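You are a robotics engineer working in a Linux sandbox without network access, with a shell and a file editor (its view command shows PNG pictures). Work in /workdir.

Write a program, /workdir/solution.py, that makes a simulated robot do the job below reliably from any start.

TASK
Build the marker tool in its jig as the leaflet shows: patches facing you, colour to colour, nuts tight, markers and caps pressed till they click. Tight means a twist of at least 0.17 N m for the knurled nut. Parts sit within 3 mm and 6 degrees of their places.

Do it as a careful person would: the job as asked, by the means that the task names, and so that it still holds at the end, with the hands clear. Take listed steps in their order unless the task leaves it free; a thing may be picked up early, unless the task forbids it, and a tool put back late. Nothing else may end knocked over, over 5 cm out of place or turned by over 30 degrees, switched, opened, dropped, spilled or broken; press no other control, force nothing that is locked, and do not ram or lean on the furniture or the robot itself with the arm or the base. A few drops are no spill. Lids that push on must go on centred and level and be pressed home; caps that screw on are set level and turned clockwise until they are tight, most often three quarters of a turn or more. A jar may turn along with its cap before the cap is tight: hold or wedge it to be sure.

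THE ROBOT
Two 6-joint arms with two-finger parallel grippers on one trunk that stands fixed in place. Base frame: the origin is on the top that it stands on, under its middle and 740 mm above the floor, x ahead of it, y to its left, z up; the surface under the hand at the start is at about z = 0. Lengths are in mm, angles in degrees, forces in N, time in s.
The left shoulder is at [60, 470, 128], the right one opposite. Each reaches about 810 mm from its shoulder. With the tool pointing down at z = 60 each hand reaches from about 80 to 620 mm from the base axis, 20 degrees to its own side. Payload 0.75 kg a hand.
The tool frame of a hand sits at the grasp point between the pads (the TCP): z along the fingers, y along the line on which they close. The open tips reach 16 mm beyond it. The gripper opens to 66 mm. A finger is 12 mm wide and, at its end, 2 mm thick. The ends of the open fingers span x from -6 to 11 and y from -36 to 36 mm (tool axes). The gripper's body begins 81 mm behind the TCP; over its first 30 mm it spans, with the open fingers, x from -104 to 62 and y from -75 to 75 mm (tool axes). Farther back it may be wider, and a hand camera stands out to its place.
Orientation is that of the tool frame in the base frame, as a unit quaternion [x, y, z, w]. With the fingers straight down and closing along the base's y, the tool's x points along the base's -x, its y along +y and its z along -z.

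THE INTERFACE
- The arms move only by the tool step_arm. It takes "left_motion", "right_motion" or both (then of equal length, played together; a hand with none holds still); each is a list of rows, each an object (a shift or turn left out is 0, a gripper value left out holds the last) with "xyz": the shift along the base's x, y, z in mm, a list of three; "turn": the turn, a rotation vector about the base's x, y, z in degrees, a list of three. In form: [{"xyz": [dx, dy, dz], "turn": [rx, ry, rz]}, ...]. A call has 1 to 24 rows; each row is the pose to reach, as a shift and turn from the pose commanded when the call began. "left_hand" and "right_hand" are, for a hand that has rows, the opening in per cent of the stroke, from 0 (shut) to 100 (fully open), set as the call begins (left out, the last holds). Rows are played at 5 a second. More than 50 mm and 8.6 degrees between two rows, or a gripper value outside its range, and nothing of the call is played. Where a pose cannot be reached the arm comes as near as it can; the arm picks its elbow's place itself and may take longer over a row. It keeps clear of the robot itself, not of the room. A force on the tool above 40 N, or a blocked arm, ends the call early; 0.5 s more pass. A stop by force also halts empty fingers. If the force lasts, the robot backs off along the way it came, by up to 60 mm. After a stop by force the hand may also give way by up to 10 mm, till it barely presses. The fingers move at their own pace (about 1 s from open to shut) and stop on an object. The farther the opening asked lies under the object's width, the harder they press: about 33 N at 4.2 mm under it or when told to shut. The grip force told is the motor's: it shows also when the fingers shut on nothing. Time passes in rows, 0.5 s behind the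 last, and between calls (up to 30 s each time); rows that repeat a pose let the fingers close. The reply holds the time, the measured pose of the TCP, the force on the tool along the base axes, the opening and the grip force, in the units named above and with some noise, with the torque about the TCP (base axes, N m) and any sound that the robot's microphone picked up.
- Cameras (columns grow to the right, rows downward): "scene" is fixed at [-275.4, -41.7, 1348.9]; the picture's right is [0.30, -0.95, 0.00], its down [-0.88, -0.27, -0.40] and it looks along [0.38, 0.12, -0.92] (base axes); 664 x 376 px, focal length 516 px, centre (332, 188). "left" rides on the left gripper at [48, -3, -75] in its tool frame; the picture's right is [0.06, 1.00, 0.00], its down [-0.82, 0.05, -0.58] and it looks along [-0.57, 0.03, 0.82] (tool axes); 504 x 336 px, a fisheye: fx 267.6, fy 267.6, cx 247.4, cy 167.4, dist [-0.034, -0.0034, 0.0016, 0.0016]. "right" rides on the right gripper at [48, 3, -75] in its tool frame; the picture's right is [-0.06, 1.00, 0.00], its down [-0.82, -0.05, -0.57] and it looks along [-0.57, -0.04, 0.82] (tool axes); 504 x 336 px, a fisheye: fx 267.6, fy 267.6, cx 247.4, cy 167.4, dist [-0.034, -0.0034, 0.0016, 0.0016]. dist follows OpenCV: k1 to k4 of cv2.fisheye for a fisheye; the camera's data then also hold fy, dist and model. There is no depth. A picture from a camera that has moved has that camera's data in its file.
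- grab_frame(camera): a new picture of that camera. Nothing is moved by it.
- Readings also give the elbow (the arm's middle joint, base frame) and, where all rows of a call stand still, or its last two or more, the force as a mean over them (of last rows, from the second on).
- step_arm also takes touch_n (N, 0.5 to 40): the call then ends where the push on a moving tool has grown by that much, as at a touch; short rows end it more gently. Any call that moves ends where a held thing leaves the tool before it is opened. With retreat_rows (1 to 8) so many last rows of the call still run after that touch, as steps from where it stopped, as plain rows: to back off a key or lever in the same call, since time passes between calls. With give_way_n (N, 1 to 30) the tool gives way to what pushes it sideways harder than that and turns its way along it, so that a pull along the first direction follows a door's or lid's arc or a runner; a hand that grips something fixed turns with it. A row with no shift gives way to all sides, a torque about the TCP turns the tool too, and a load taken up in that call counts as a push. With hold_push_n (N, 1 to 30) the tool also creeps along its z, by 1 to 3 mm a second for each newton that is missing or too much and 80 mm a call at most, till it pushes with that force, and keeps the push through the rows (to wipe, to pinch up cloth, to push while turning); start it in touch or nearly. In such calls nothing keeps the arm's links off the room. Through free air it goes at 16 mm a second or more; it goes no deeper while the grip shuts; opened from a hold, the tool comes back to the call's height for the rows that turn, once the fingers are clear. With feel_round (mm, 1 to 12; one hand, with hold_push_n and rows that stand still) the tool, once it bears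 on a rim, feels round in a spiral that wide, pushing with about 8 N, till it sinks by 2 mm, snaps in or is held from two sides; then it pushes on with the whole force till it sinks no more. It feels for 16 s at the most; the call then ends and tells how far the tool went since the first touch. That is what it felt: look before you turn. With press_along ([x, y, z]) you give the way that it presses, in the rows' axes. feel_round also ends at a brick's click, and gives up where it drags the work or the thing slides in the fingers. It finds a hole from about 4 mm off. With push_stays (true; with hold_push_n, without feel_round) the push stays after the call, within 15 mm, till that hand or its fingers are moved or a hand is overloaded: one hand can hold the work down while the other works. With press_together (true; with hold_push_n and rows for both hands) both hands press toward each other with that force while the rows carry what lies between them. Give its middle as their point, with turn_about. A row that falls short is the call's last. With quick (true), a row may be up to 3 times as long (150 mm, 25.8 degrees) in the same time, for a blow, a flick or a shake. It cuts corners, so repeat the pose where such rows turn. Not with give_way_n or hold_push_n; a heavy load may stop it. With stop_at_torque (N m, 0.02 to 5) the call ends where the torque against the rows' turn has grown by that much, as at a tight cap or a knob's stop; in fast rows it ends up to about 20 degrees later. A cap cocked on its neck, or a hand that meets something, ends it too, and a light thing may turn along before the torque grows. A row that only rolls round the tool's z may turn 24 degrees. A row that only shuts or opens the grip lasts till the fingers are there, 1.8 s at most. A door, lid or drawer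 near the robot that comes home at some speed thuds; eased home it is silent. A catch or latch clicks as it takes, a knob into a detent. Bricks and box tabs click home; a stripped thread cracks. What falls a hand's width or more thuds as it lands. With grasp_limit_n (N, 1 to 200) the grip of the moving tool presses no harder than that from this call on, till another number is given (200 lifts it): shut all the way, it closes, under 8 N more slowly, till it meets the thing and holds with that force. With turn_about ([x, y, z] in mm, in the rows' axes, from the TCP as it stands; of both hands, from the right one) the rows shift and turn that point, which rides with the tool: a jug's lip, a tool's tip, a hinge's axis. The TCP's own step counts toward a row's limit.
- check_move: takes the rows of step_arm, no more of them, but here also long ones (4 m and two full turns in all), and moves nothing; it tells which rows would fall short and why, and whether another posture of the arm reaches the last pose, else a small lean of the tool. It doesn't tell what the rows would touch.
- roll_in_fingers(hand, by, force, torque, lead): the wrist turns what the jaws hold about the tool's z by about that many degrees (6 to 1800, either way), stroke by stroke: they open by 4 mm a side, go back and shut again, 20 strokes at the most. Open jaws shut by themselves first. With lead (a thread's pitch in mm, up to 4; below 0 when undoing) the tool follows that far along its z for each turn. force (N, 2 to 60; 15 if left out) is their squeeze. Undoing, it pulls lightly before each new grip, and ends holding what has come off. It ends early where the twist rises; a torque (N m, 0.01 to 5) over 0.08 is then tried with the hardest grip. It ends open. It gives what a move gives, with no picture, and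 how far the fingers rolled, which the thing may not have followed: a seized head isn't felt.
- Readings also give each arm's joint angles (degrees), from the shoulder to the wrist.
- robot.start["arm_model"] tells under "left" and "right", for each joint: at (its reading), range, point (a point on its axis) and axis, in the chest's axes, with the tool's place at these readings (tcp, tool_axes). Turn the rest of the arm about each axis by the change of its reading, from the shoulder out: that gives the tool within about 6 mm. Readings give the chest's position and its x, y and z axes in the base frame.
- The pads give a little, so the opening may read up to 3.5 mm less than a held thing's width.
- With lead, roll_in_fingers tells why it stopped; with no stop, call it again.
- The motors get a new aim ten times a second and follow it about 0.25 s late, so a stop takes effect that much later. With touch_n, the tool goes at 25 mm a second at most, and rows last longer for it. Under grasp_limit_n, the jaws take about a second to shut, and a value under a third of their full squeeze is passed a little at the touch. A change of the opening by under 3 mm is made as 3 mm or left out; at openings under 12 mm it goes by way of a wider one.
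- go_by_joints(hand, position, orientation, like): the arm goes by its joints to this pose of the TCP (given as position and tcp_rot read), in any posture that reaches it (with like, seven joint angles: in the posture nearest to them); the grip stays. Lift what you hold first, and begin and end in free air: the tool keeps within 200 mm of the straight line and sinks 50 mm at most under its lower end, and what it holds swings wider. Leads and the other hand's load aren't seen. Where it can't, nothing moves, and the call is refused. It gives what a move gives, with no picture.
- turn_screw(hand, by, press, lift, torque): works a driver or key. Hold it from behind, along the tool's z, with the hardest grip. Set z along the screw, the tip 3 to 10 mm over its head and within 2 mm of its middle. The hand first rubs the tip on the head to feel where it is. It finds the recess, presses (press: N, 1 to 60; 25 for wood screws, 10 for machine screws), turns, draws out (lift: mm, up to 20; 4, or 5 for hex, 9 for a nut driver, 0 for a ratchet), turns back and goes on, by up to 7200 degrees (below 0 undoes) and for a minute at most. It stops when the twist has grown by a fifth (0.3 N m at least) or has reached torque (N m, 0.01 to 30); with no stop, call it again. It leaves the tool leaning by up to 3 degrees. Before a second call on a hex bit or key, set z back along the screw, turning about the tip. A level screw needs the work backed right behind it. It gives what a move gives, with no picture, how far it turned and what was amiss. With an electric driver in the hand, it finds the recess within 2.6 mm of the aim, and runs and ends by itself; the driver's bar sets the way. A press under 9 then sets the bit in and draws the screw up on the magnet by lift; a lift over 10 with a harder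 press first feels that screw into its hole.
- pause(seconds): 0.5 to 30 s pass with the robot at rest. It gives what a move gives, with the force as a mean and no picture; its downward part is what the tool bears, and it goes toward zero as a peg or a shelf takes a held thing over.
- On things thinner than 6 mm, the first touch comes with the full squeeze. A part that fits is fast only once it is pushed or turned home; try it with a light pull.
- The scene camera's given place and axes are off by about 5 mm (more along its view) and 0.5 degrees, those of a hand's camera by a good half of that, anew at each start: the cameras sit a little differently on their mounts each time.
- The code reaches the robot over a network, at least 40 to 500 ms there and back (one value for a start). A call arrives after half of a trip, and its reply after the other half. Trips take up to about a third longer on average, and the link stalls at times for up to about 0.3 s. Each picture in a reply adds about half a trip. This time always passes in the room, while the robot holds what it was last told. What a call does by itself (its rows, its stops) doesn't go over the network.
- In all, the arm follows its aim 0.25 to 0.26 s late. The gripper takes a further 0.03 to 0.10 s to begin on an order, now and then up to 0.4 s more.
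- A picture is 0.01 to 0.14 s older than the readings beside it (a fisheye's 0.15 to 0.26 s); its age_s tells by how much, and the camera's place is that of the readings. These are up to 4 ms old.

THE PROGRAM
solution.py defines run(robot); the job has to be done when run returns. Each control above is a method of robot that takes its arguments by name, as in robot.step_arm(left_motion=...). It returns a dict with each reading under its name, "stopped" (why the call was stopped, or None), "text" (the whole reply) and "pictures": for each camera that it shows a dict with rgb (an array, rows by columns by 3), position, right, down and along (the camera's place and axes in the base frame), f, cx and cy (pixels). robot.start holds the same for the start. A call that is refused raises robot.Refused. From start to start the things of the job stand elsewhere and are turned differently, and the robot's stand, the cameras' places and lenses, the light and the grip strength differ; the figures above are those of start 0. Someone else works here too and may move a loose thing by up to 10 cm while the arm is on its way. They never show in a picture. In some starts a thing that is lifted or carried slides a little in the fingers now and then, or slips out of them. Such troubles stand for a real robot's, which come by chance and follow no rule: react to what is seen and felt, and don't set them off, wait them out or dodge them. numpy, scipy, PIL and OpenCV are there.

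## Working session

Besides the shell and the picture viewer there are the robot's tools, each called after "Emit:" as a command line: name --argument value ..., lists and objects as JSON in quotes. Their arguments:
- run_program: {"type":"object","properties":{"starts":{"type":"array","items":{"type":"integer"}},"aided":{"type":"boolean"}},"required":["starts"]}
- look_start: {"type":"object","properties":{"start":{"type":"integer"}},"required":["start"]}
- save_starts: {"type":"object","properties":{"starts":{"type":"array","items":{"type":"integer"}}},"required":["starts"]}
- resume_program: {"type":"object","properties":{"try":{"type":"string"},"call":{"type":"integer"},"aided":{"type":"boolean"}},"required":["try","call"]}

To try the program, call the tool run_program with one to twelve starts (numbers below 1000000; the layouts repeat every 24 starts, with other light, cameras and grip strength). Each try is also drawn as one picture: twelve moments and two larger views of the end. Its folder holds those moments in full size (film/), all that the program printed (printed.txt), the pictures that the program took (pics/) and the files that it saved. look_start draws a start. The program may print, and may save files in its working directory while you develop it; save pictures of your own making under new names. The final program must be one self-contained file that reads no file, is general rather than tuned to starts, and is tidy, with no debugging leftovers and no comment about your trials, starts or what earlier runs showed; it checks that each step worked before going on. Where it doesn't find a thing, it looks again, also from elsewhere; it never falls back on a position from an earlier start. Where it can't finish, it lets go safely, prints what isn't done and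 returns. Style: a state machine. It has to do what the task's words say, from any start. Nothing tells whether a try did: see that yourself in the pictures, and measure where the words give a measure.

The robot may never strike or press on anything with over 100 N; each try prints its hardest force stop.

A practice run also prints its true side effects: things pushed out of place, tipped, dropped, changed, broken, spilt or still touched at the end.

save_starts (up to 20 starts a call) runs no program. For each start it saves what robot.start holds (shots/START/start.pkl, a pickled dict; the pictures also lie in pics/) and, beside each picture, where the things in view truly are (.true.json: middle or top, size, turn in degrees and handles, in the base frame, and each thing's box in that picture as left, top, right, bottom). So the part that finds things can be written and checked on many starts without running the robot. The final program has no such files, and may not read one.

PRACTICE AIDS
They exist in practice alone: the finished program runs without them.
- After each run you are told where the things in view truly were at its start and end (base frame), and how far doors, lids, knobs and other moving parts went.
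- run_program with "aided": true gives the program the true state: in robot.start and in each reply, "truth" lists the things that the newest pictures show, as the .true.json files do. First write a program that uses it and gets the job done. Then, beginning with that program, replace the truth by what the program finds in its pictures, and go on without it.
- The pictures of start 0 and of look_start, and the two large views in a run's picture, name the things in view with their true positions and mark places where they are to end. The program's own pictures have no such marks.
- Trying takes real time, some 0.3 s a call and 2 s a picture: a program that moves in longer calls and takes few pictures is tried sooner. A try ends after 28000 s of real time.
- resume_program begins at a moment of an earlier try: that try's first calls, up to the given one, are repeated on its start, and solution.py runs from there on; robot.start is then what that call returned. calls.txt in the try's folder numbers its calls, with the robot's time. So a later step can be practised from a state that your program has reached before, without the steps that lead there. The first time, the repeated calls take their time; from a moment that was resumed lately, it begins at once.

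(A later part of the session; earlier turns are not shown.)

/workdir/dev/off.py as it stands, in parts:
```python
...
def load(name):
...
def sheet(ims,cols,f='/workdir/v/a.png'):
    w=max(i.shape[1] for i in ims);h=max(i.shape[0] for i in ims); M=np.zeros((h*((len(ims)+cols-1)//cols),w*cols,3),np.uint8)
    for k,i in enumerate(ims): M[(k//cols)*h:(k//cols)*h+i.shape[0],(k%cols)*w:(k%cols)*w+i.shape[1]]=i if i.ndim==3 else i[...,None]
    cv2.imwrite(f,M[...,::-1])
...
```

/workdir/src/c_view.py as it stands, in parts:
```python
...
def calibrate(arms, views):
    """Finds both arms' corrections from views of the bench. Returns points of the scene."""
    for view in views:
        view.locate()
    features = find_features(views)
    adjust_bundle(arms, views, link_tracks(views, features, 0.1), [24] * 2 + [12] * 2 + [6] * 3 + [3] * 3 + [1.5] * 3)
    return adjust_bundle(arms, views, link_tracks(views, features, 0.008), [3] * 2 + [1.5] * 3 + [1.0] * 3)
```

```bash
cd /workdir; ls; wc -l src/* dev/*.py
```

```text
dev
pics
runs
shots
solution.py
src
start0
v
  215 src/a_core.py
  132 src/b_arm.py
  190 src/c_view.py
   62 dev/ba.py
   16 dev/cam0.py
   12 dev/e1.py
   48 dev/e2.py
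   21 dev/e3.py
   44 dev/e4.py
   37 dev/fitk.py
   25 dev/harness.py
   27 dev/kin0.py
   74 dev/lib0.py
   20 dev/mont.py
   28 dev/off.py
   25 dev/ortho.py
  537 dev/prog.py
  391 dev/t.py
    6 dev/t1.py
    5 dev/wd.py
   47 dev/xlib.py
 1962 total
```

```bash
cd /workdir; cat src/a_core.py src/b_arm.py
```

```text
import itertools
import math

import cv2
import numpy as np
from scipy import ndimage
from scipy.spatial.transform import Rotation

cv2.setNumThreads(1)

# ------------------------------------------------------------------ geometry
# Lengths are in mm and angles in degrees; a pose is a 4 x 4 matrix.

EX, EY, EZ = np.eye(3)


class Trouble(Exception):
    """A step did not work out and may be tried again."""


def unit(v):
    v = np.asarray(v, float)
    return v / (np.linalg.norm(v, axis=-1, keepdims=True) + 1e-12)


def norm(v):
    return float(np.linalg.norm(v))


def wrap(angle, period=360.0):
    return (angle + period / 2) % period - period / 2


def heading(angle):
    return np.array([math.cos(math.radians(angle)), math.sin(math.radians(angle)), 0.0])


def azimuth(v):
    return math.degrees(math.atan2(v[1], v[0]))


def angle_between(a, b):
    return math.degrees(math.atan2(norm(np.cross(a, b)), float(np.dot(a, b))))


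def turn(vector):
    """Rotation matrix of a rotation vector."""
    return cv2.Rodrigues(np.radians(np.asarray(vector, float)))[0]


def turn_of(R):
    """Rotation vector of a rotation matrix."""
    return Rotation.from_matrix(R).as_rotvec(degrees=True)


def turn_onto(a, b):
    """The least rotation that takes direction a to direction b."""
    axis = np.cross(a, b)
    if norm(axis) < 1e-9:
        axis = np.cross(a, EX if abs(a[0]) < 0.9 else EY)
    return turn(unit(axis) * angle_between(a, b))


def pose(p=(0, 0, 0), R=None):
    T = np.eye(4)
    T[:3, 3] = p
    if R is not None:
        T[:3, :3] = R
    return T


def flat_pose(x, y, z=0.0, yaw=0.0):
    return pose((x, y, z), turn(EZ * yaw))


def inverse(T):
    return pose(-T[:3, :3].T @ T[:3, 3], T[:3, :3].T)


def place(T, points):
    return np.asarray(points, float) @ T[:3, :3].T + T[:3, 3]


def shifted(T, shift):
    return pose(T[:3, 3] + shift, T[:3, :3])


def twisted(T, twist, about=None):
    """T shifted by twist[:3] and turned by twist[3:] about a point."""
    about = T[:3, 3] if about is None else about
    R = turn(twist[3:])
    return pose(about + R @ (T[:3, 3] - about) + twist[:3], R @ T[:3, :3])


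def twist_between(A, B):
    return np.r_[B[:3, 3] - A[:3, 3], turn_of(B[:3, :3] @ A[:3, :3].T)]


def yaw_of(T):
    return azimuth(T[:3, 0])


def tool_turn(look, lean=0.0, toward=None):
    """Fingers down with the camera looking along a heading, then leant toward a heading."""
    toward = look if toward is None else toward
    down = np.c_[-heading(look), heading(look + 90), -EZ]
    return turn(-lean * heading(toward + 90)) @ down


# ---------------------------------------------------------------- kinematics

UPPER_ARM = np.array([60.0, 0.0, 300.0])
FOREARM, HAND = 300.0, 200.0
TOOL_AXES = np.array([[0, 0, 1.0], [0, 1, 0], [-1, 0, 0]])
JOINT_RANGE = np.array([[-175, 175], [-104, 70], [18, 178], [-175, 175], [-105, 126], [-175, 175.0]])
FRICTION_LAG = np.array([0.22, 0.95, 0.42, 0.16, 0.24, 0.2])


def about(axis, angle):
    c, s = math.cos(math.radians(angle)), math.sin(math.radians(angle))
    if axis == 0:
        return np.array([[1, 0, 0], [0, c, -s], [0, s, c]])
    if axis == 1:
        return np.array([[c, 0, s], [0, 1, 0], [-s, 0, c]])
    return np.array([[c, -s, 0], [s, c, 0], [0, 0, 1]])


class Linkage:
    """An arm's nominal kinematics, and the corrections that make them true.

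    The corrections are six joint offsets, a shift and a turn of the camera on
    its mount (tool axes) and a shift of the arm's base.
    """

    def __init__(self, side):
        self.sign = -1.0 if side == "left" else 1.0
        self.shoulder = np.array([60.0, -470.0 * self.sign, 127.8])
        along = np.array([0, 0, 1.0]) @ about(1, 35.0)
        self.mount = pose((48.0, 3.0 * self.sign, -75.0),
                          about(2, 3.5 * self.sign) @ np.c_[EY, np.cross(along, EY), along])
        self.fix = np.zeros(15)

    def chain(self, q):
        """The tool's pose, and a point on each joint's axis with its direction."""
        g = self.sign
        R1 = about(2, g * q[0])
        R2 = R1 @ about(1, q[1])
        R3 = R2 @ about(1, q[2] - 90)
        R4 = R3 @ about(0, g * q[3])
        R5 = R4 @ about(1, q[4])
        R6 = R5 @ about(0, g * q[5])
        elbow = self.shoulder + R2 @ UPPER_ARM
        wrist = elbow + R3[:, 0] * FOREARM
        points = np.array([self.shoulder, self.shoulder, elbow, wrist, wrist, wrist])
        axes = np.array([g * EZ, R1[:, 1], R1[:, 1], g * R3[:, 0], R4[:, 1], g * R5[:, 0]])
        return pose(wrist + R6[:, 0] * HAND, R6 @ TOOL_AXES), points, axes

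    def nominal(self, q):
        return self.chain(q)[0]

    def jacobian(self, q, point):
        """Shift of a point and turn of the tool for a degree of each joint."""
        _, points, axes = self.chain(q)
        return np.vstack([np.radians(np.cross(axes, point - points)).T, axes.T])

    def refine(self, q, T):
        """The joint angles next to q that give the nominal pose T."""
        for _ in range(2):
            now = self.nominal(q)
            J = self.jacobian(q, now[:3, 3])
            q = q + np.linalg.solve(J.T @ J + 1e-3 * np.eye(6), J.T @ twist_between(now, T))
        return q

    def tool(self, q):
        return shifted(self.nominal(q + self.fix[:6]), self.fix[12:])

    def true_mount(self):
        return twisted(self.mount, self.fix[6:12])

    def camera(self, q):
        return self.tool(q) @ self.true_mount()

    def camera_jacobian(self, q):
        """Twist of the camera about its own place for each correction."""
        tool = self.tool(q)
        J = np.zeros((6, 15))
        J[:, :6] = self.jacobian(q + self.fix[:6], (tool @ self.true_mount())[:3, 3] - self.fix[12:])
        J[:3, 6:9] = J[3:, 9:12] = tool[:3, :3]
        J[:3, 12:] = np.eye(3)
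        return J

    def solutions(self, T, margin=3.0):
        """All joint readings within range at which the tool truly has the pose T."""
        g, upper = self.sign, norm(UPPER_ARM)
        w = T[:3, 3] - self.fix[12:] - T[:3, 2] * HAND - self.shoulder
        d, flat = norm(w), math.hypot(w[0], w[1])
        if not 40 < d < upper + FOREARM - 0.5:
            return []
        crook = math.degrees(math.atan2(UPPER_ARM[0], UPPER_ARM[2]))
        rise = math.atan2(w[2], flat) + math.acos((upper ** 2 + d * d - FOREARM ** 2) / (2 * upper * d))
        q2 = 90 - math.degrees(rise) - crook
        q3 = 180 + crook - math.degrees(math.acos((upper ** 2 + FOREARM ** 2 - d * d) / (2 * upper * FOREARM)))
        M = (about(2, azimuth(w)) @ about(1, q2 + q3 - 90)).T @ T[:3, :3] @ TOOL_AXES.T
        q5 = math.degrees(math.acos(min(1.0, max(-1.0, M[0, 0]))))
        q4, q6 = azimuth((-M[2, 0], M[1, 0])), azimuth((M[0, 2], M[0, 1]))
        found = []
        for a, b, c in ((q4, q5, q6), (q4 + 180, -q5, q6 + 180)):
            q = np.array([g * azimuth(w), q2, q3, wrap(g * a), b, wrap(g * c)]) - self.fix[:6]
            if np.all(q > JOINT_RANGE[:, 0] + margin) and np.all(q < JOINT_RANGE[:, 1] - margin):
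                found.append(q)
        return found

    def solve(self, T, near, margin=1.0):
        found = self.solutions(T, margin)
        return min(found, key=lambda q: norm(q - near)) if found else None


# -------------------------------------------------------------------- motion

class Arm(Linkage):
    """Moves one arm in true coordinates, making up for its joints' friction."""

    def __init__(self, cell, side):
        super().__init__(side)
        self.cell, self.side = cell, side
        self.lag = np.array([-FRICTION_LAG, FRICTION_LAG])
        self.way = np.zeros(6, int)
        self.reading_bias = []
        self.q = self.width = self.force = self.torque = self.read = None
        self.take(cell.robot.start)
        self.aim, self.aim_q = self.read, self.q.copy()
        self.opening = 100.0

    def take(self, reply):
        get = lambda name: reply[f"{self.side}_{name}"]
        self.read = pose(get("position"), Rotation.from_quat(get("tcp_rot")).as_matrix())
        self.q = self.refine(np.delete(np.array(get("joint angles"), float), 2), self.read)
        self.width = get("width")
        self.force = np.array(reply.get(f"{self.side}_mean force", get("force")))
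        self.torque = np.array(get("ft_torque"))

    @property
    def T(self):
        return self.tool(self.q)

    def forget_aim(self):
        """After a stop the robot aims at the pose that it measures."""
        self.aim, self.aim_q = self.read, self.q.copy()

    def rows(self, poses):
        twists = [twist_between(self.aim, T) for T in poses]
        return [{"xyz": t[:3].tolist(), "turn": t[3:].tolist()} for t in twists]

    def play(self, aims, width=None, **options):
        """Commands joint aims as they are, row by row. Returns the last reply."""
        if width is not None:
            self.opening = float(np.clip(width / 0.66, 0, 100))
            options[f"{self.side}_hand"] = self.opening
        reply = None
        for first in range(0, len(aims), 24):
            part = aims[first:first + 24]
            poses = [self.nominal(q) for q in part]
            reply = self.cell.call("step_arm", **{f"{self.side}_motion": self.rows(poses)}, **options)
            if reply["stopped"] or "out of reach" in reply["text"]:
                self.forget_aim()
                reply["stopped"] = reply["stopped"] or "out of reach"
                break
            self.aim, self.aim_q = poses[-1], part[-1]
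        return reply

    def subdivide(self, aims, speed):
        """Joint aims with rows put in so that no step is longer than speed allows."""
        out, last = [], self.aim_q
        for q in aims:
            fine = [self.nominal(last + (q - last) * t) for t in np.linspace(0, 1, 5)]
            steps = [twist_between(a, b) for a, b in zip(fine, fine[1:])]
            need = 4 * max(max(norm(s[:3]) / speed, norm(s[3:]) / 7.6) for s in steps)
            count = max(1, math.ceil(max(need, np.abs(q - last).max() / 12)))
            out += [last + (q - last) * (i + 1) / count for i in range(count)]
            last = q
        return out

    def lead(self, path):
        """The aims that bring the joints along a path in spite of their friction."""
        aims, last, lead = [], self.q, self.aim_q - self.q
        for q in path:
            moving = np.abs(q - last) > 0.04
            self.way = np.where(moving, q > last, self.way)
            lead = np.where(moving, self.lag[self.way, np.arange(6)], lead)
            last = np.where(moving, q, last)
            aims.append(last + lead)
        return aims

    def follow(self, path, speed=42.0, rest=1, free=True, width=None, **options):
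        """Goes through joint readings. In free air it learns how far the joints trail."""
        before = self.q if len(path) < 2 else path[-2]
        aims = self.subdivide(self.lead(path), speed)
        start = self.q.copy()
        reply = self.play(aims + aims[-1:] * rest, width, **options)
        if reply["stopped"]:
            if free:
                raise Trouble(f"the {self.side} arm was stopped: {reply['stopped']}")
            return reply
        if free and rest:
            moved = (np.abs(self.q - start) > 0.12) & (np.abs(path[-1] - before) > 0.04)
            joints = np.nonzero(moved)[0]
            change = (self.aim_q - self.q)[joints] - self.lag[self.way[joints], joints]
            self.lag[self.way[joints], joints] += 0.6 * change
            self.lag[1 - self.way[joints], joints] += 0.3 * change
        return reply

    def line(self, T, start=None, step=20.0):
        """Joint readings along the straight line to T, or None where there are none."""
        q = self.q if start is None else start
        first = self.tool(q)
        twist = twist_between(first, T)
        count = max(1, math.ceil(max(norm(twist[:3]) / step, norm(twist[3:]) / 6)))
        path = []
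        for i in range(count):
            new = self.solve(twisted(first, twist * (i + 1) / count), q)
            if new is None or np.abs(new - q).max() > 45:
                return None
            path.append(new)
            q = new
        return path

    def move(self, T, speed=30.0, **options):
        path = self.line(T, step=0.8 * speed)
        if path is None:
            raise Trouble(f"the {self.side} arm has no straight way")
        return self.follow(path, speed + 14, **options)

    def miss(self, T, point=(0, 0, 0)):
        """How far a point of the tool is from where it would be with the tool at T."""
        return place(T, point) - place(self.T, point)

    def settle(self, T, point=(0, 0, 0), side=0.5, height=1.0, tries=6):
        """Corrects the pose until the tool's point is within the given bounds."""
        for _ in range(tries):
            miss = self.miss(T, point)
            if norm(miss[:2]) < side and abs(miss[2]) < height and norm(twist_between(self.T, T)[3:]) < 1.0:
                return True
            self.move(T)
        return False

    def grip(self, width, rows=1, **options):
        return self.play([self.aim_q] * rows, width, **options)
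```

```bash
cd /workdir; cat src/c_view.py; cat dev/harness.py dev/off.py dev/e4.py
```

```text
# ------------------------------------------------------------------ pictures

class View:
    """A picture of a hand's fisheye camera, with the camera's true pose."""

    def __init__(self, arm, picture):
        self.arm, self.width, self.rgb = arm, arm.width, picture["rgb"]
        self.f, self.centre = picture["f"], np.array([picture["cx"], picture["cy"]])
        self.dist = np.asarray(picture["dist"], float)
        u, _, vt = np.linalg.svd(np.c_[picture["right"], picture["down"], picture["along"]])
        self.told = pose(picture["position"], u @ vt) @ inverse(arm.mount)
        self.near = arm.q.copy()
        arm.reading_bias.append(place(inverse(arm.read), self.told[:3, 3]))
        self.q = self.T = self.tool = None
        self.cache = {}
        self.locate()

    def locate(self):
        self.q = self.arm.refine(self.near, self.told @ pose(-np.median(self.arm.reading_bias, axis=0)))
        self.set_pose(self.arm.camera(self.q))

    def set_pose(self, T):
        self.T, self.tool = T, T @ inverse(self.arm.true_mount())

    @property
    def eye(self):
        return self.T[:3, 3]

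    def stretch(self, theta):
        t2, k = theta * theta, self.dist
        return 1 + t2 * (k[0] + t2 * (k[1] + t2 * (k[2] + t2 * k[3])))

    def pixels(self, local):
        """Where points given in the camera's axes show."""
        r = np.hypot(local[..., 0], local[..., 1]) + 1e-9
        theta = np.minimum(np.arctan2(r, local[..., 2]), 1.6)
        return self.centre + local[..., :2] * (self.f * theta * self.stretch(theta) / r)[..., None]

    def project(self, points):
        return self.pixels((np.asarray(points, float) - self.eye) @ self.T[:3, :3])

    def local_rays(self, uv):
        xy = (np.asarray(uv, float) - self.centre) / self.f
        r = np.hypot(xy[..., 0], xy[..., 1]) + 1e-12
        theta = r
        for _ in range(5):
            theta = r / self.stretch(theta)
        return np.concatenate([xy * (np.sin(theta) / r)[..., None], np.cos(theta)[..., None]], -1)

    def rays(self, uv):
        return self.local_rays(uv) @ self.T[:3, :3].T

    def on_level(self, uv, z):
        rays = self.rays(uv)
        return self.eye + rays * ((z - self.eye[2]) / np.minimum(rays[..., 2], -1e-3))[..., None]

    def lens_mask(self):
        v, u = np.indices(self.rgb.shape[:2])
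        return np.hypot(u - self.centre[0], v - self.centre[1]) < 1.03 * self.f


def sample(image, uv, interpolation=cv2.INTER_LINEAR):
    """An image's values at any array of pixel places; zero outside it."""
    flat = np.asarray(uv, np.float32).reshape(-1, 2)
    count = len(flat)
    flat = np.concatenate([flat, np.zeros((1024 - count % 1024, 2), np.float32)]).reshape(-1, 1024, 2)
    values = cv2.remap(image, flat, None, interpolation)
    return values.reshape((-1,) + image.shape[2:])[:count].reshape(np.shape(uv)[:-1] + image.shape[2:])


# --------------------------------------------------------------- calibration

FIX_SPREAD = np.array([2.0, 2, 2, 3, 3, 3, 4, 4, 4, 0.3, 0.3, 0.3, 5, 5, 5])
VIEW_SPREAD = np.array([0.35, 0.35, 0.35, 0.08, 0.08, 0.08])


def find_features(views):
    """Each view's SIFT features, leaving out the fingers, which are dark in all views."""
    sift, found = cv2.SIFT_create(nfeatures=1100, contrastThreshold=0.01), []
    for view in views:
        same = np.array([v.rgb.max(2) for v in views if v.arm is view.arm])
        light = np.percentile(same, 80, axis=0)
        mask = cv2.erode((light > 0.5 * np.percentile(light, 80)).astype(np.uint8), np.ones((9, 9)))
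        keys, marks = sift.detectAndCompute(cv2.cvtColor(view.rgb, cv2.COLOR_RGB2GRAY), mask)
        found.append((np.array([k.pt for k in keys]) - 0.25, np.sqrt(marks / marks.sum(1, keepdims=True))))
    return found


def match_pair(a, b, features_a, features_b, slack):
    """Pairs of features that look alike and whose rays meet, within slack radians, over the bench."""
    rays_a, rays_b, base = a.rays(features_a[0]), b.rays(features_b[0]), b.eye - a.eye
    alike = features_a[1] @ features_b[1].T
    if slack < 0.02:
        alike = np.where(np.abs(unit(np.cross(base, rays_a)) @ rays_b.T) < 2 * slack, alike, 0.0)
    i, j = np.arange(len(alike)), alike.argmax(1)
    second, best = np.sqrt(np.maximum(2 - 2 * np.partition(alike, -2, axis=1)[:, -2:], 0)).T
    keep = (best < 0.8 * second) & (best < 0.45) & (alike.argmax(0)[j] == i)
    i, j = i[keep], j[keep]
    normal = np.cross(rays_a[i], rays_b[j])
    sine = np.linalg.norm(normal, axis=1) + 1e-9
    far_a, far_b = ((np.cross(base, r) * normal).sum(1) / sine ** 2 for r in (rays_b[j], rays_a[i]))
    height = a.eye[2] + far_a * rays_a[i, 2]
    keep = ((np.minimum(far_a, far_b) > 100) & (far_a < 900) & (np.abs(height - 120) < 160 + 600 * slack)
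            & (np.abs(normal @ base) / sine < slack * np.maximum(far_a, far_b)))
    return i[keep], j[keep]


def link_tracks(views, features, slack):
    """Rows of (view, track, u, v) for the features that several views share."""
    parent = {}

    def root(key):
        while parent.setdefault(key, key) != key:
            key = parent[key]
        return key

    for m, n in itertools.combinations(range(len(views)), 2):
        for i, j in zip(*match_pair(views[m], views[n], features[m], features[n], slack)):
            parent[root((m, i))] = root((n, j))
    tracks = {}
    for key in list(parent):
        tracks.setdefault(root(key), []).append(key)
    tracks = [t for t in tracks.values() if len(t) > 2 and len({m for m, _ in t}) == len(t)]
    return np.array([(m, k, *features[m][0][i]) for k, t in enumerate(tracks) for m, i in t])


def adjust_bundle(arms, views, seen, scales):
    """Fits the arms' corrections to the tracks. Returns the well seen points."""
    which, track, uv = seen[:, 0].astype(int), seen[:, 1].astype(int), seen[:, 2:]
    count, points_count, lens = len(views), track.max() + 1, views[0]
    size = 15 * len(arms) + 6 * count
    spread = np.r_[np.tile(FIX_SPREAD, len(arms)), np.tile(VIEW_SPREAD, count)]
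    spread[[0, 12, 13, 14]] = 1e-3
    own, points = np.zeros((count, 6)), None
    for scale in scales:
        poses = np.array([twisted(v.arm.camera(v.q), t) for v, t in zip(views, own)])
        R, eye = poses[which, :3, :3], poses[which, :3, 3]
        if points is None:
            rays = np.einsum("nij,nj->ni", R, lens.local_rays(uv))
            across = np.eye(3) - rays[:, :, None] * rays[:, None]
            A, b = np.zeros((points_count, 3, 3)) + 1e-6 * np.eye(3), np.zeros((points_count, 3))
            np.add.at(A, track, across)
            np.add.at(b, track, np.einsum("nij,nj->ni", across, eye))
            points = np.linalg.solve(A, b[..., None])[..., 0]
        reach = points[track] - eye
        local = np.einsum("nji,nj->ni", R, reach)
        error = lens.pixels(local) - uv
        by_point = np.stack([(lens.pixels(local + 1e-3 * R[:, k]) - uv - error) * 1e3 for k in range(3)], -1)
        by_view = np.concatenate([-by_point, np.radians(np.cross(by_point, reach[:, None]))], -1)
        weight = 4 / scale ** 2 / (1 + (error ** 2).sum(1) / scale ** 2) ** 2
        weigh = lambda A, B: weight[:, None, None] * (A.transpose(0, 2, 1) @ B)
        U, V = np.zeros((count, 6, 6)), np.zeros((points_count, 3, 3)) + 1e-5 * np.eye(3)
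        W = np.zeros((count, points_count, 6, 3))
        pull_view, pull_point = np.zeros((count, 6, 1)), np.zeros((points_count, 3, 1))
        np.add.at(U, which, weigh(by_view, by_view))
        np.add.at(V, track, weigh(by_point, by_point))
        np.add.at(pull_view, which, weigh(by_view, error[..., None]))
        np.add.at(pull_point, track, weigh(by_point, error[..., None]))
        W[which, track] = weigh(by_view, by_point)
        V = np.linalg.inv(V)
        Y = (W @ V).transpose(0, 2, 1, 3).reshape(6 * count, -1)
        W = W.transpose(0, 2, 1, 3).reshape(6 * count, -1)
        S, chain = -Y @ W.T, np.c_[np.zeros((6 * count, size - 6 * count)), np.eye(6 * count)]
        for n, view in enumerate(views):
            rows, first = slice(6 * n, 6 * n + 6), 15 * arms.index(view.arm)
            S[rows, rows] += U[n]
            chain[rows, first:first + 15] = view.arm.camera_jacobian(view.q)
        now = np.concatenate([arm.fix for arm in arms] + [own.ravel()])
        step = -np.linalg.solve(chain.T @ S @ chain + np.diag(spread ** -2.0),
                                chain.T @ (pull_view.ravel() - Y @ pull_point.ravel()) + now / spread ** 2)
        points -= (V @ (pull_point + (W.T @ (chain @ step)).reshape(-1, 3, 1)))[..., 0]
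        for n, arm in enumerate(arms):
            arm.fix += step[15 * n:15 * n + 15]
        own += step[15 * len(arms):].reshape(-1, 6)
    for view, twist in zip(views, own):
        view.set_pose(twisted(view.arm.camera(view.q), twist))
    good = np.hypot(*error.T) < 1.2
    print(len(seen), good.sum(), np.bincount(which[good], minlength=count), np.sqrt((own ** 2).mean(0)).round(2))  # DEV
    return points[np.bincount(track[good], minlength=points_count) > 2]


def calibrate(arms, views):
    """Finds both arms' corrections from views of the bench. Returns points of the scene."""
    for view in views:
        view.locate()
    features = find_features(views)
    adjust_bundle(arms, views, link_tracks(views, features, 0.1), [24] * 2 + [12] * 2 + [6] * 3 + [3] * 3 + [1.5] * 3)
    return adjust_bundle(arms, views, link_tracks(views, features, 0.008), [3] * 2 + [1.5] * 3 + [1.0] * 3)


# ---- development harness
import pickle as _pk, time as _tm, threading as _th, os as _os, sys as _sys, faulthandler as _fh, traceback as _tb
class _Rec:
    def __init__(s,robot):
        s._r=robot; s.start=robot.start; s.Refused=robot.Refused; s.log=[]; s.truth=robot.start.get('truth')
    def __getattr__(s,name):
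        if name.startswith('_'): raise AttributeError(name)
        def f(**k):
            r=getattr(s._r,name)(**k); s.truth=r.get('truth',s.truth)
            s.log.append((name,k,dict(r))); return r
        return f
    def save(s):
        _pk.dump(dict(start=s.start,log=s.log),open('log.pkl','wb'))
_run0=run
def run(robot):
    R=_Rec(robot); t0=_tm.time()
    def dog():
        _tm.sleep(_LIMIT); print('WATCHDOG'); _sys.stdout.flush(); _fh.dump_traceback(); R.save(); _os._exit(3)
    _th.Thread(target=dog,daemon=True).start()
    try: _run0(R)
    except Exception: print(_tb.format_exc()[-1500:])
    finally:
        R.save(); print('real %.0f s cpu %.0f s'%(_tm.time()-t0,_tm.process_time()))
import sys,pickle,glob,time,types
import numpy as np
np.set_printoptions(suppress=True,precision=2,linewidth=170)
SRC=''.join(open(f).read() for f in sorted(glob.glob('/workdir/src/*.py')))
open('/workdir/dev/prog.py','w').write(SRC); sys.path.insert(0,'/workdir/dev')
import prog; from prog import *
def load(name):
    D=pickle.load(open(f'/workdir/runs/{name}/log.pkl','rb'))
    cell=types.SimpleNamespace(robot=types.SimpleNamespace(start=D['start']))
    arms=[Arm(cell,h) for h in('left','right')]; views=[]
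    for n,(c,k,r) in enumerate(D['log']):
        if 'left_position' in r:
            for a in arms: a.take(r)
        if c=='grab_frame' and k['camera']!='scene':
            v=View(arms[k['camera']=='right'],r['pictures'][k['camera']]); v.call=n+1; v.truth=r.get('truth'); views.append(v)
    return arms,views,D
def sheet(ims,cols,f='/workdir/v/a.png'):
    w=max(i.shape[1] for i in ims);h=max(i.shape[0] for i in ims); M=np.zeros((h*((len(ims)+cols-1)//cols),w*cols,3),np.uint8)
    for k,i in enumerate(ims): M[(k//cols)*h:(k//cols)*h+i.shape[0],(k%cols)*w:(k%cols)*w+i.shape[1]]=i if i.ndim==3 else i[...,None]
    cv2.imwrite(f,M[...,::-1])
def ortho(views,o,ex,ey,w,h,s=5,mincos=0.5,grid=10,gain=1.6):
    o,ex,ey=map(lambda a:np.array(a,float),(o,ex,ey)); n=np.cross(ex,ey)
    u,v=np.meshgrid((np.arange(int(w*s))+.5)/s-w/2,h/2-(np.arange(int(h*s))+.5)/s); P=o+u[...,None]*ex+v[...,None]*ey
    L=[sample(V.rgb,V.project(P),cv2.INTER_CUBIC) for V in views if unit(V.eye-o)@n>mincos]
    A=(255*np.clip(np.median(L,0)*gain/255,0,1)**0.75).astype(np.uint8)
    for x in np.arange(-(w//2//grid)*grid,w/2,grid):
        for y in np.arange(-(h//2//grid)*grid,h/2,grid): cv2.circle(A,(int((x+w/2)*s),int((h/2-y)*s)),1+int(x==0 and y==0),(255,255,0) if x and y else (255,0,0),-1)
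    return A
_LIMIT=600
class Cell:
    def __init__(s,robot):
        s.robot=robot; s.arms={h:Arm(s,h) for h in('left','right')}
    def call(s,name,**k):
        r=getattr(s.robot,name)(**k)
        if 'left_position' in r:
            for a in s.arms.values(): a.take(r)
        return r
SURVEY={'left':[((290,480,240),10,-12,0),((400,430,230),-60,10,-30),((380,440,240),-165,10,0),((330,260,240),-170,10,-40),((230,170,240),-130,0,0),
  ((200,190,240),-65,15,-65),((300,150,250),-40,25,-50),((170,220,240),0,0,0),((330,200,250),30,10,-45),((235,300,220),60,0,0),((310,340,220),-15,30,-15),((330,320,320),-90,-22,-90)],
 'right':[((340,-250,240),15,0,0),((380,-190,240),165,10,40),((250,-130,240),150,15,60),((330,-110,240),90,15,55),((200,-110,230),60,35,65),((190,-150,240),0,15,60),((340,-100,240),-15,20,55),((250,-230,320),70,-12,70)]}
PARK={'left':(330,470,260),'right':(330,-400,260)}

def close(a,t,d,look,lean):
    R=tool_turn(look,lean); ray=R@a.mount[:3,:3]@unit([0,-0.16,1]); c=np.array(t)-ray*d
    return pose(c-R@a.mount[:3,3],R)
CL={'left':[((372,315,30),150,-20,20),((372,315,30),150,-60,35),((372,315,50),140,20,-10),((417,457,15),135,0,15),((417,457,15),135,30,0),((417,457,15),135,-30,-20),
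  ((312,497,21),160,0,20),((312,497,21),160,0,-10),((312,497,21),160,-90,0),((312,497,21),150,170,0),((193,495,10),140,170,0),((193,495,10),140,-140,0),((372,76,8),135,-20,10),((372,76,8),135,-100,0),((372,76,8),150,160,-20),((270,145,75),140,-90,0),((270,285,75),140,90,-10),((368,206,85),170,10,10)],
 'right':[((247,-46,8),130,60,20),((247,-46,8),130,0,0),((247,-46,8),130,120,-10),((418,-76,90),190,10,35),((404,-126,100),160,30,45),((418,-76,100),170,-10,0),((400,-76,30),200,0,10)]}
def run(robot):
    c=Cell(robot); L,R=c.arms['left'],c.arms['right']
    def go(a,p,look=0,lean=0,to=0,**k):
        q=a.solve(pose(p,tool_turn(look,lean,to)),a.q); a.follow([q],rest=2,**k)
    go(R,PARK['right'])
    for h in('left','right'):
        a=c.arms[h]
        for s in SURVEY[h]: go(a,*s); c.call('grab_frame',camera=h)
        go(a,PARK[h])
    if abs(robot.start['left_position'][0]-379.8)>1: return
    for h in CL:
        a=c.arms[h]
        for s in CL[h]:
            T=close(a,*s); U=T.copy(); U[2,3]=190; q=a.solve(U,a.q)
            if q is None or a.solve(T,q) is None: print('skip',s); continue
            try:
                a.follow([q],rest=0); a.move(T,rest=2); c.call('grab_frame',camera=h); a.move(U,rest=0)
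            except Trouble as e: print(s,e)
        go(a,PARK[h])
    go(R,(250,-130,230),90,50,90)
    for look in(0,-45,-90,-135,-180):
        go(L,(250,70,215),look); c.call('grab_frame',camera='right')
    for w in(0,8,16,24,36,50,66):
        L.grip(w,3); c.call('grab_frame',camera='left')
```

View /workdir/start0/pics/000_scene.png

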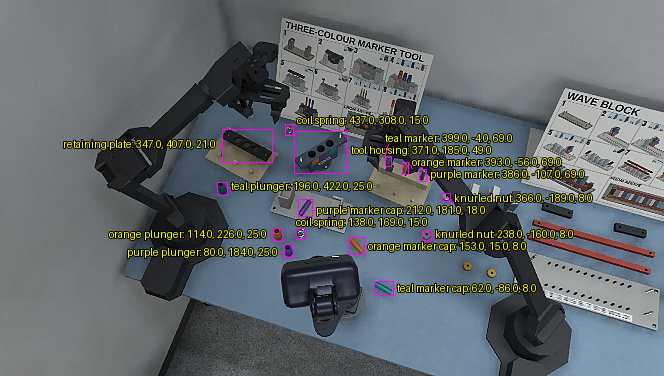

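```bash
cd /workdir; ls runs runs/009_start19 shots/19 shots/19/pics; cat shots/19/pics/000_scene.true.json | head -c 5000; ls v | head -80
```

```text
runs:
002_start1
004_start0
005_start0
006_start19
007_start19
008_start19
008_start21
008_start4
009_start12
009_start19
009_start21
009_start4
009_start9

runs/009_start19:
calls.txt
film
film.png
log.pkl
pics
printed.txt
solution.py

shots/19:
pics
start.pkl

shots/19/pics:
000_left.json
000_left.png
000_left.true.json
000_right.json
000_right.png
000_right.true.json
000_scene.json
000_scene.png
000_scene.true.json
{"time_s": 0.0, "things": [{"name": "tool housing", "centre": [368.0, 206.0, 49.0], "size": [156.0, 60.0, 98.0], "yaw": -38.0, "tilt": 0, "foot_top_z": [0.0, 98.0], "box": [244, 168, 311, 209]}, {"name": "retaining plate", "centre": [312.0, 497.0, 21.0], "size": [156.0, 34.0, 10.0], "yaw": -88.0, "tilt": 0, "foot_top_z": [16.0, 26.0], "box": [177, 137, 220, 169]}, {"name": "coil spring", "centre": [193.0, 495.0, 10.0], "size": [21.0, 20.0, 30.0], "yaw": 87.0, "tilt": 90, "foot_top_z": [-4.0, 24.0], "box": [152, 168, 166, 179]}, {"name": "orange plunger", "centre": [157.0, 275.0, 25.0], "size": [22.0, 22.0, 50.0], "yaw": 104.0, "tilt": 0, "foot_top_z": [0.0, 50.0], "box": [183, 208, 195, 229]}, {"name": "coil spring", "centre": [417.0, 457.0, 15.0], "size": [21.0, 20.0, 30.0], "yaw": 174.0, "tilt": 0, "foot_top_z": [0.0, 30.0], "box": [234, 139, 243, 152]}, {"name": "purple plunger", "centre": [372.0, 315.0, 25.0], "size": [22.0, 22.0, 50.0], "yaw": -138.0, "tilt": 0, "foot_top_z": [0.0, 50.0], "box": [250, 163, 259, 173]}, {"name": "coil spring", "centre": [492.0, 497.0, 15.0], "size": [21.0, 20.0, 30.0], "yaw": -133.0, "tilt": 0, "foot_top_z": [0.0, 30.0], "box": [248, 124, 256, 136]}, {"name": "teal plunger",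 "centre": [182.0, 417.0, 25.0], "size": [22.0, 22.0, 50.0], "yaw": 27.0, "tilt": 0, "foot_top_z": [0.0, 50.0], "box": [163, 175, 175, 195]}, {"name": "orange marker", "centre": [418.0, -76.0, 69.0], "size": [14.0, 14.0, 122.0], "yaw": 74.0, "tilt": 0, "foot_top_z": [8.0, 130.0], "box": [373, 210, 380, 243]}, {"name": "orange marker cap", "centre": [372.0, 76.0, 8.0], "size": [16.0, 16.0, 49.0], "yaw": -20.0, "tilt": 90, "foot_top_z": [0.0, 16.0], "box": [304, 220, 325, 231]}, {"name": "purple marker", "centre": [404.0, -126.0, 69.0], "size": [14.0, 14.0, 122.0], "yaw": 74.0, "tilt": 0, "foot_top_z": [8.0, 130.0], "box": [385, 226, 393, 259]}, {"name": "purple marker cap", "centre": [107.0, 155.0, 8.0], "size": [16.0, 16.0, 49.0], "yaw": -159.0, "tilt": 90, "foot_top_z": [0.0, 16.0], "box": [187, 253, 207, 273]}, {"name": "teal marker", "centre": [433.0, -26.0, 69.0], "size": [14.0, 14.0, 122.0], "yaw": 74.0, "tilt": 0, "foot_top_z": [8.0, 130.0], "box": [362, 196, 368, 228]}, {"name": "teal marker cap", "centre": [165.0, 100.0, 8.0], "size": [16.0, 16.0, 49.0], "yaw": -32.0, "tilt": 90, "foot_top_z": [0.0, 16.0], "box": [222, 259, 246, 269]}, {"name": "knurled nut", "centre": [229.0, -99.0, 8.0], "size": [24.0, 24.0, 16.0], "yaw": 116.0, "tilt": 0, "foot_top_z": [0.0, 16.0], "box": [311, 296, 323, 309]}, {"name": "knurled nut", "centre": [247.0, -46.0, 8.0], "size": [24.0, 24.0, 16.0], "yaw": -99.0, "tilt": 0, "foot_top_z": [0.0, 16.0], "box": [301, 277, 313, 289]}]}a.png
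b.png
left.png
right.png
sc0.png
sc1.png
sc2.png
```

```bash
cd /workdir; cat > dev/t2.py <<'E'
from off import *
arms,views,D=load('009_start19')
t=time.time(); pts=calibrate(arms,views[:44]); print(time.time()-t)
for a in arms: print(a.fix)
pickle.dump(([a.fix for a in arms],[v.T for v in views[:44]]),open('/workdir/dev/c19.pkl','wb'))
sheet([v.rgb[::-1,::-1] for v in views[20:32]],3,'/workdir/v/a.png')
sheet([v.rgb[::-1,::-1] for v in views[32:44]],3,'/workdir/v/b.png')
E
cd dev && python3 t2.py
```

```text
3367 2327 [ 24 125  34  32  27  60 113 126 152  26 162  52  32  39  56  77  84  86  96  92  97  37  12   2   7  35  10   6   8   4   9   7  12  23  16 130  25   7   3  99  95  41
  50  97] [0.08 0.08 0.08 0.02 0.02 0.03]
4222 3305 [ 35 177  63  52  33  89 160 183 197  52 221  87  47  65  68 102 122 119 130 123 142  43  14   2   9  56  22  21  15   6  20  11  12  37  22 192  46  14   5 121 128  46
  67 129] [0.12 0.15 0.12 0.03 0.03 0.04]
30.062163829803467
[ 0.    0.03 -0.34 -0.13 -0.81  2.11 -6.9   3.82  1.72  0.06 -0.03 -0.04 -0.    0.   -0.  ]
[ 0.08  0.04 -0.11  0.2  -1.28  1.03 -0.92  1.23  0.26  0.05  0.23  0.    2.52 -2.08  4.28]
```

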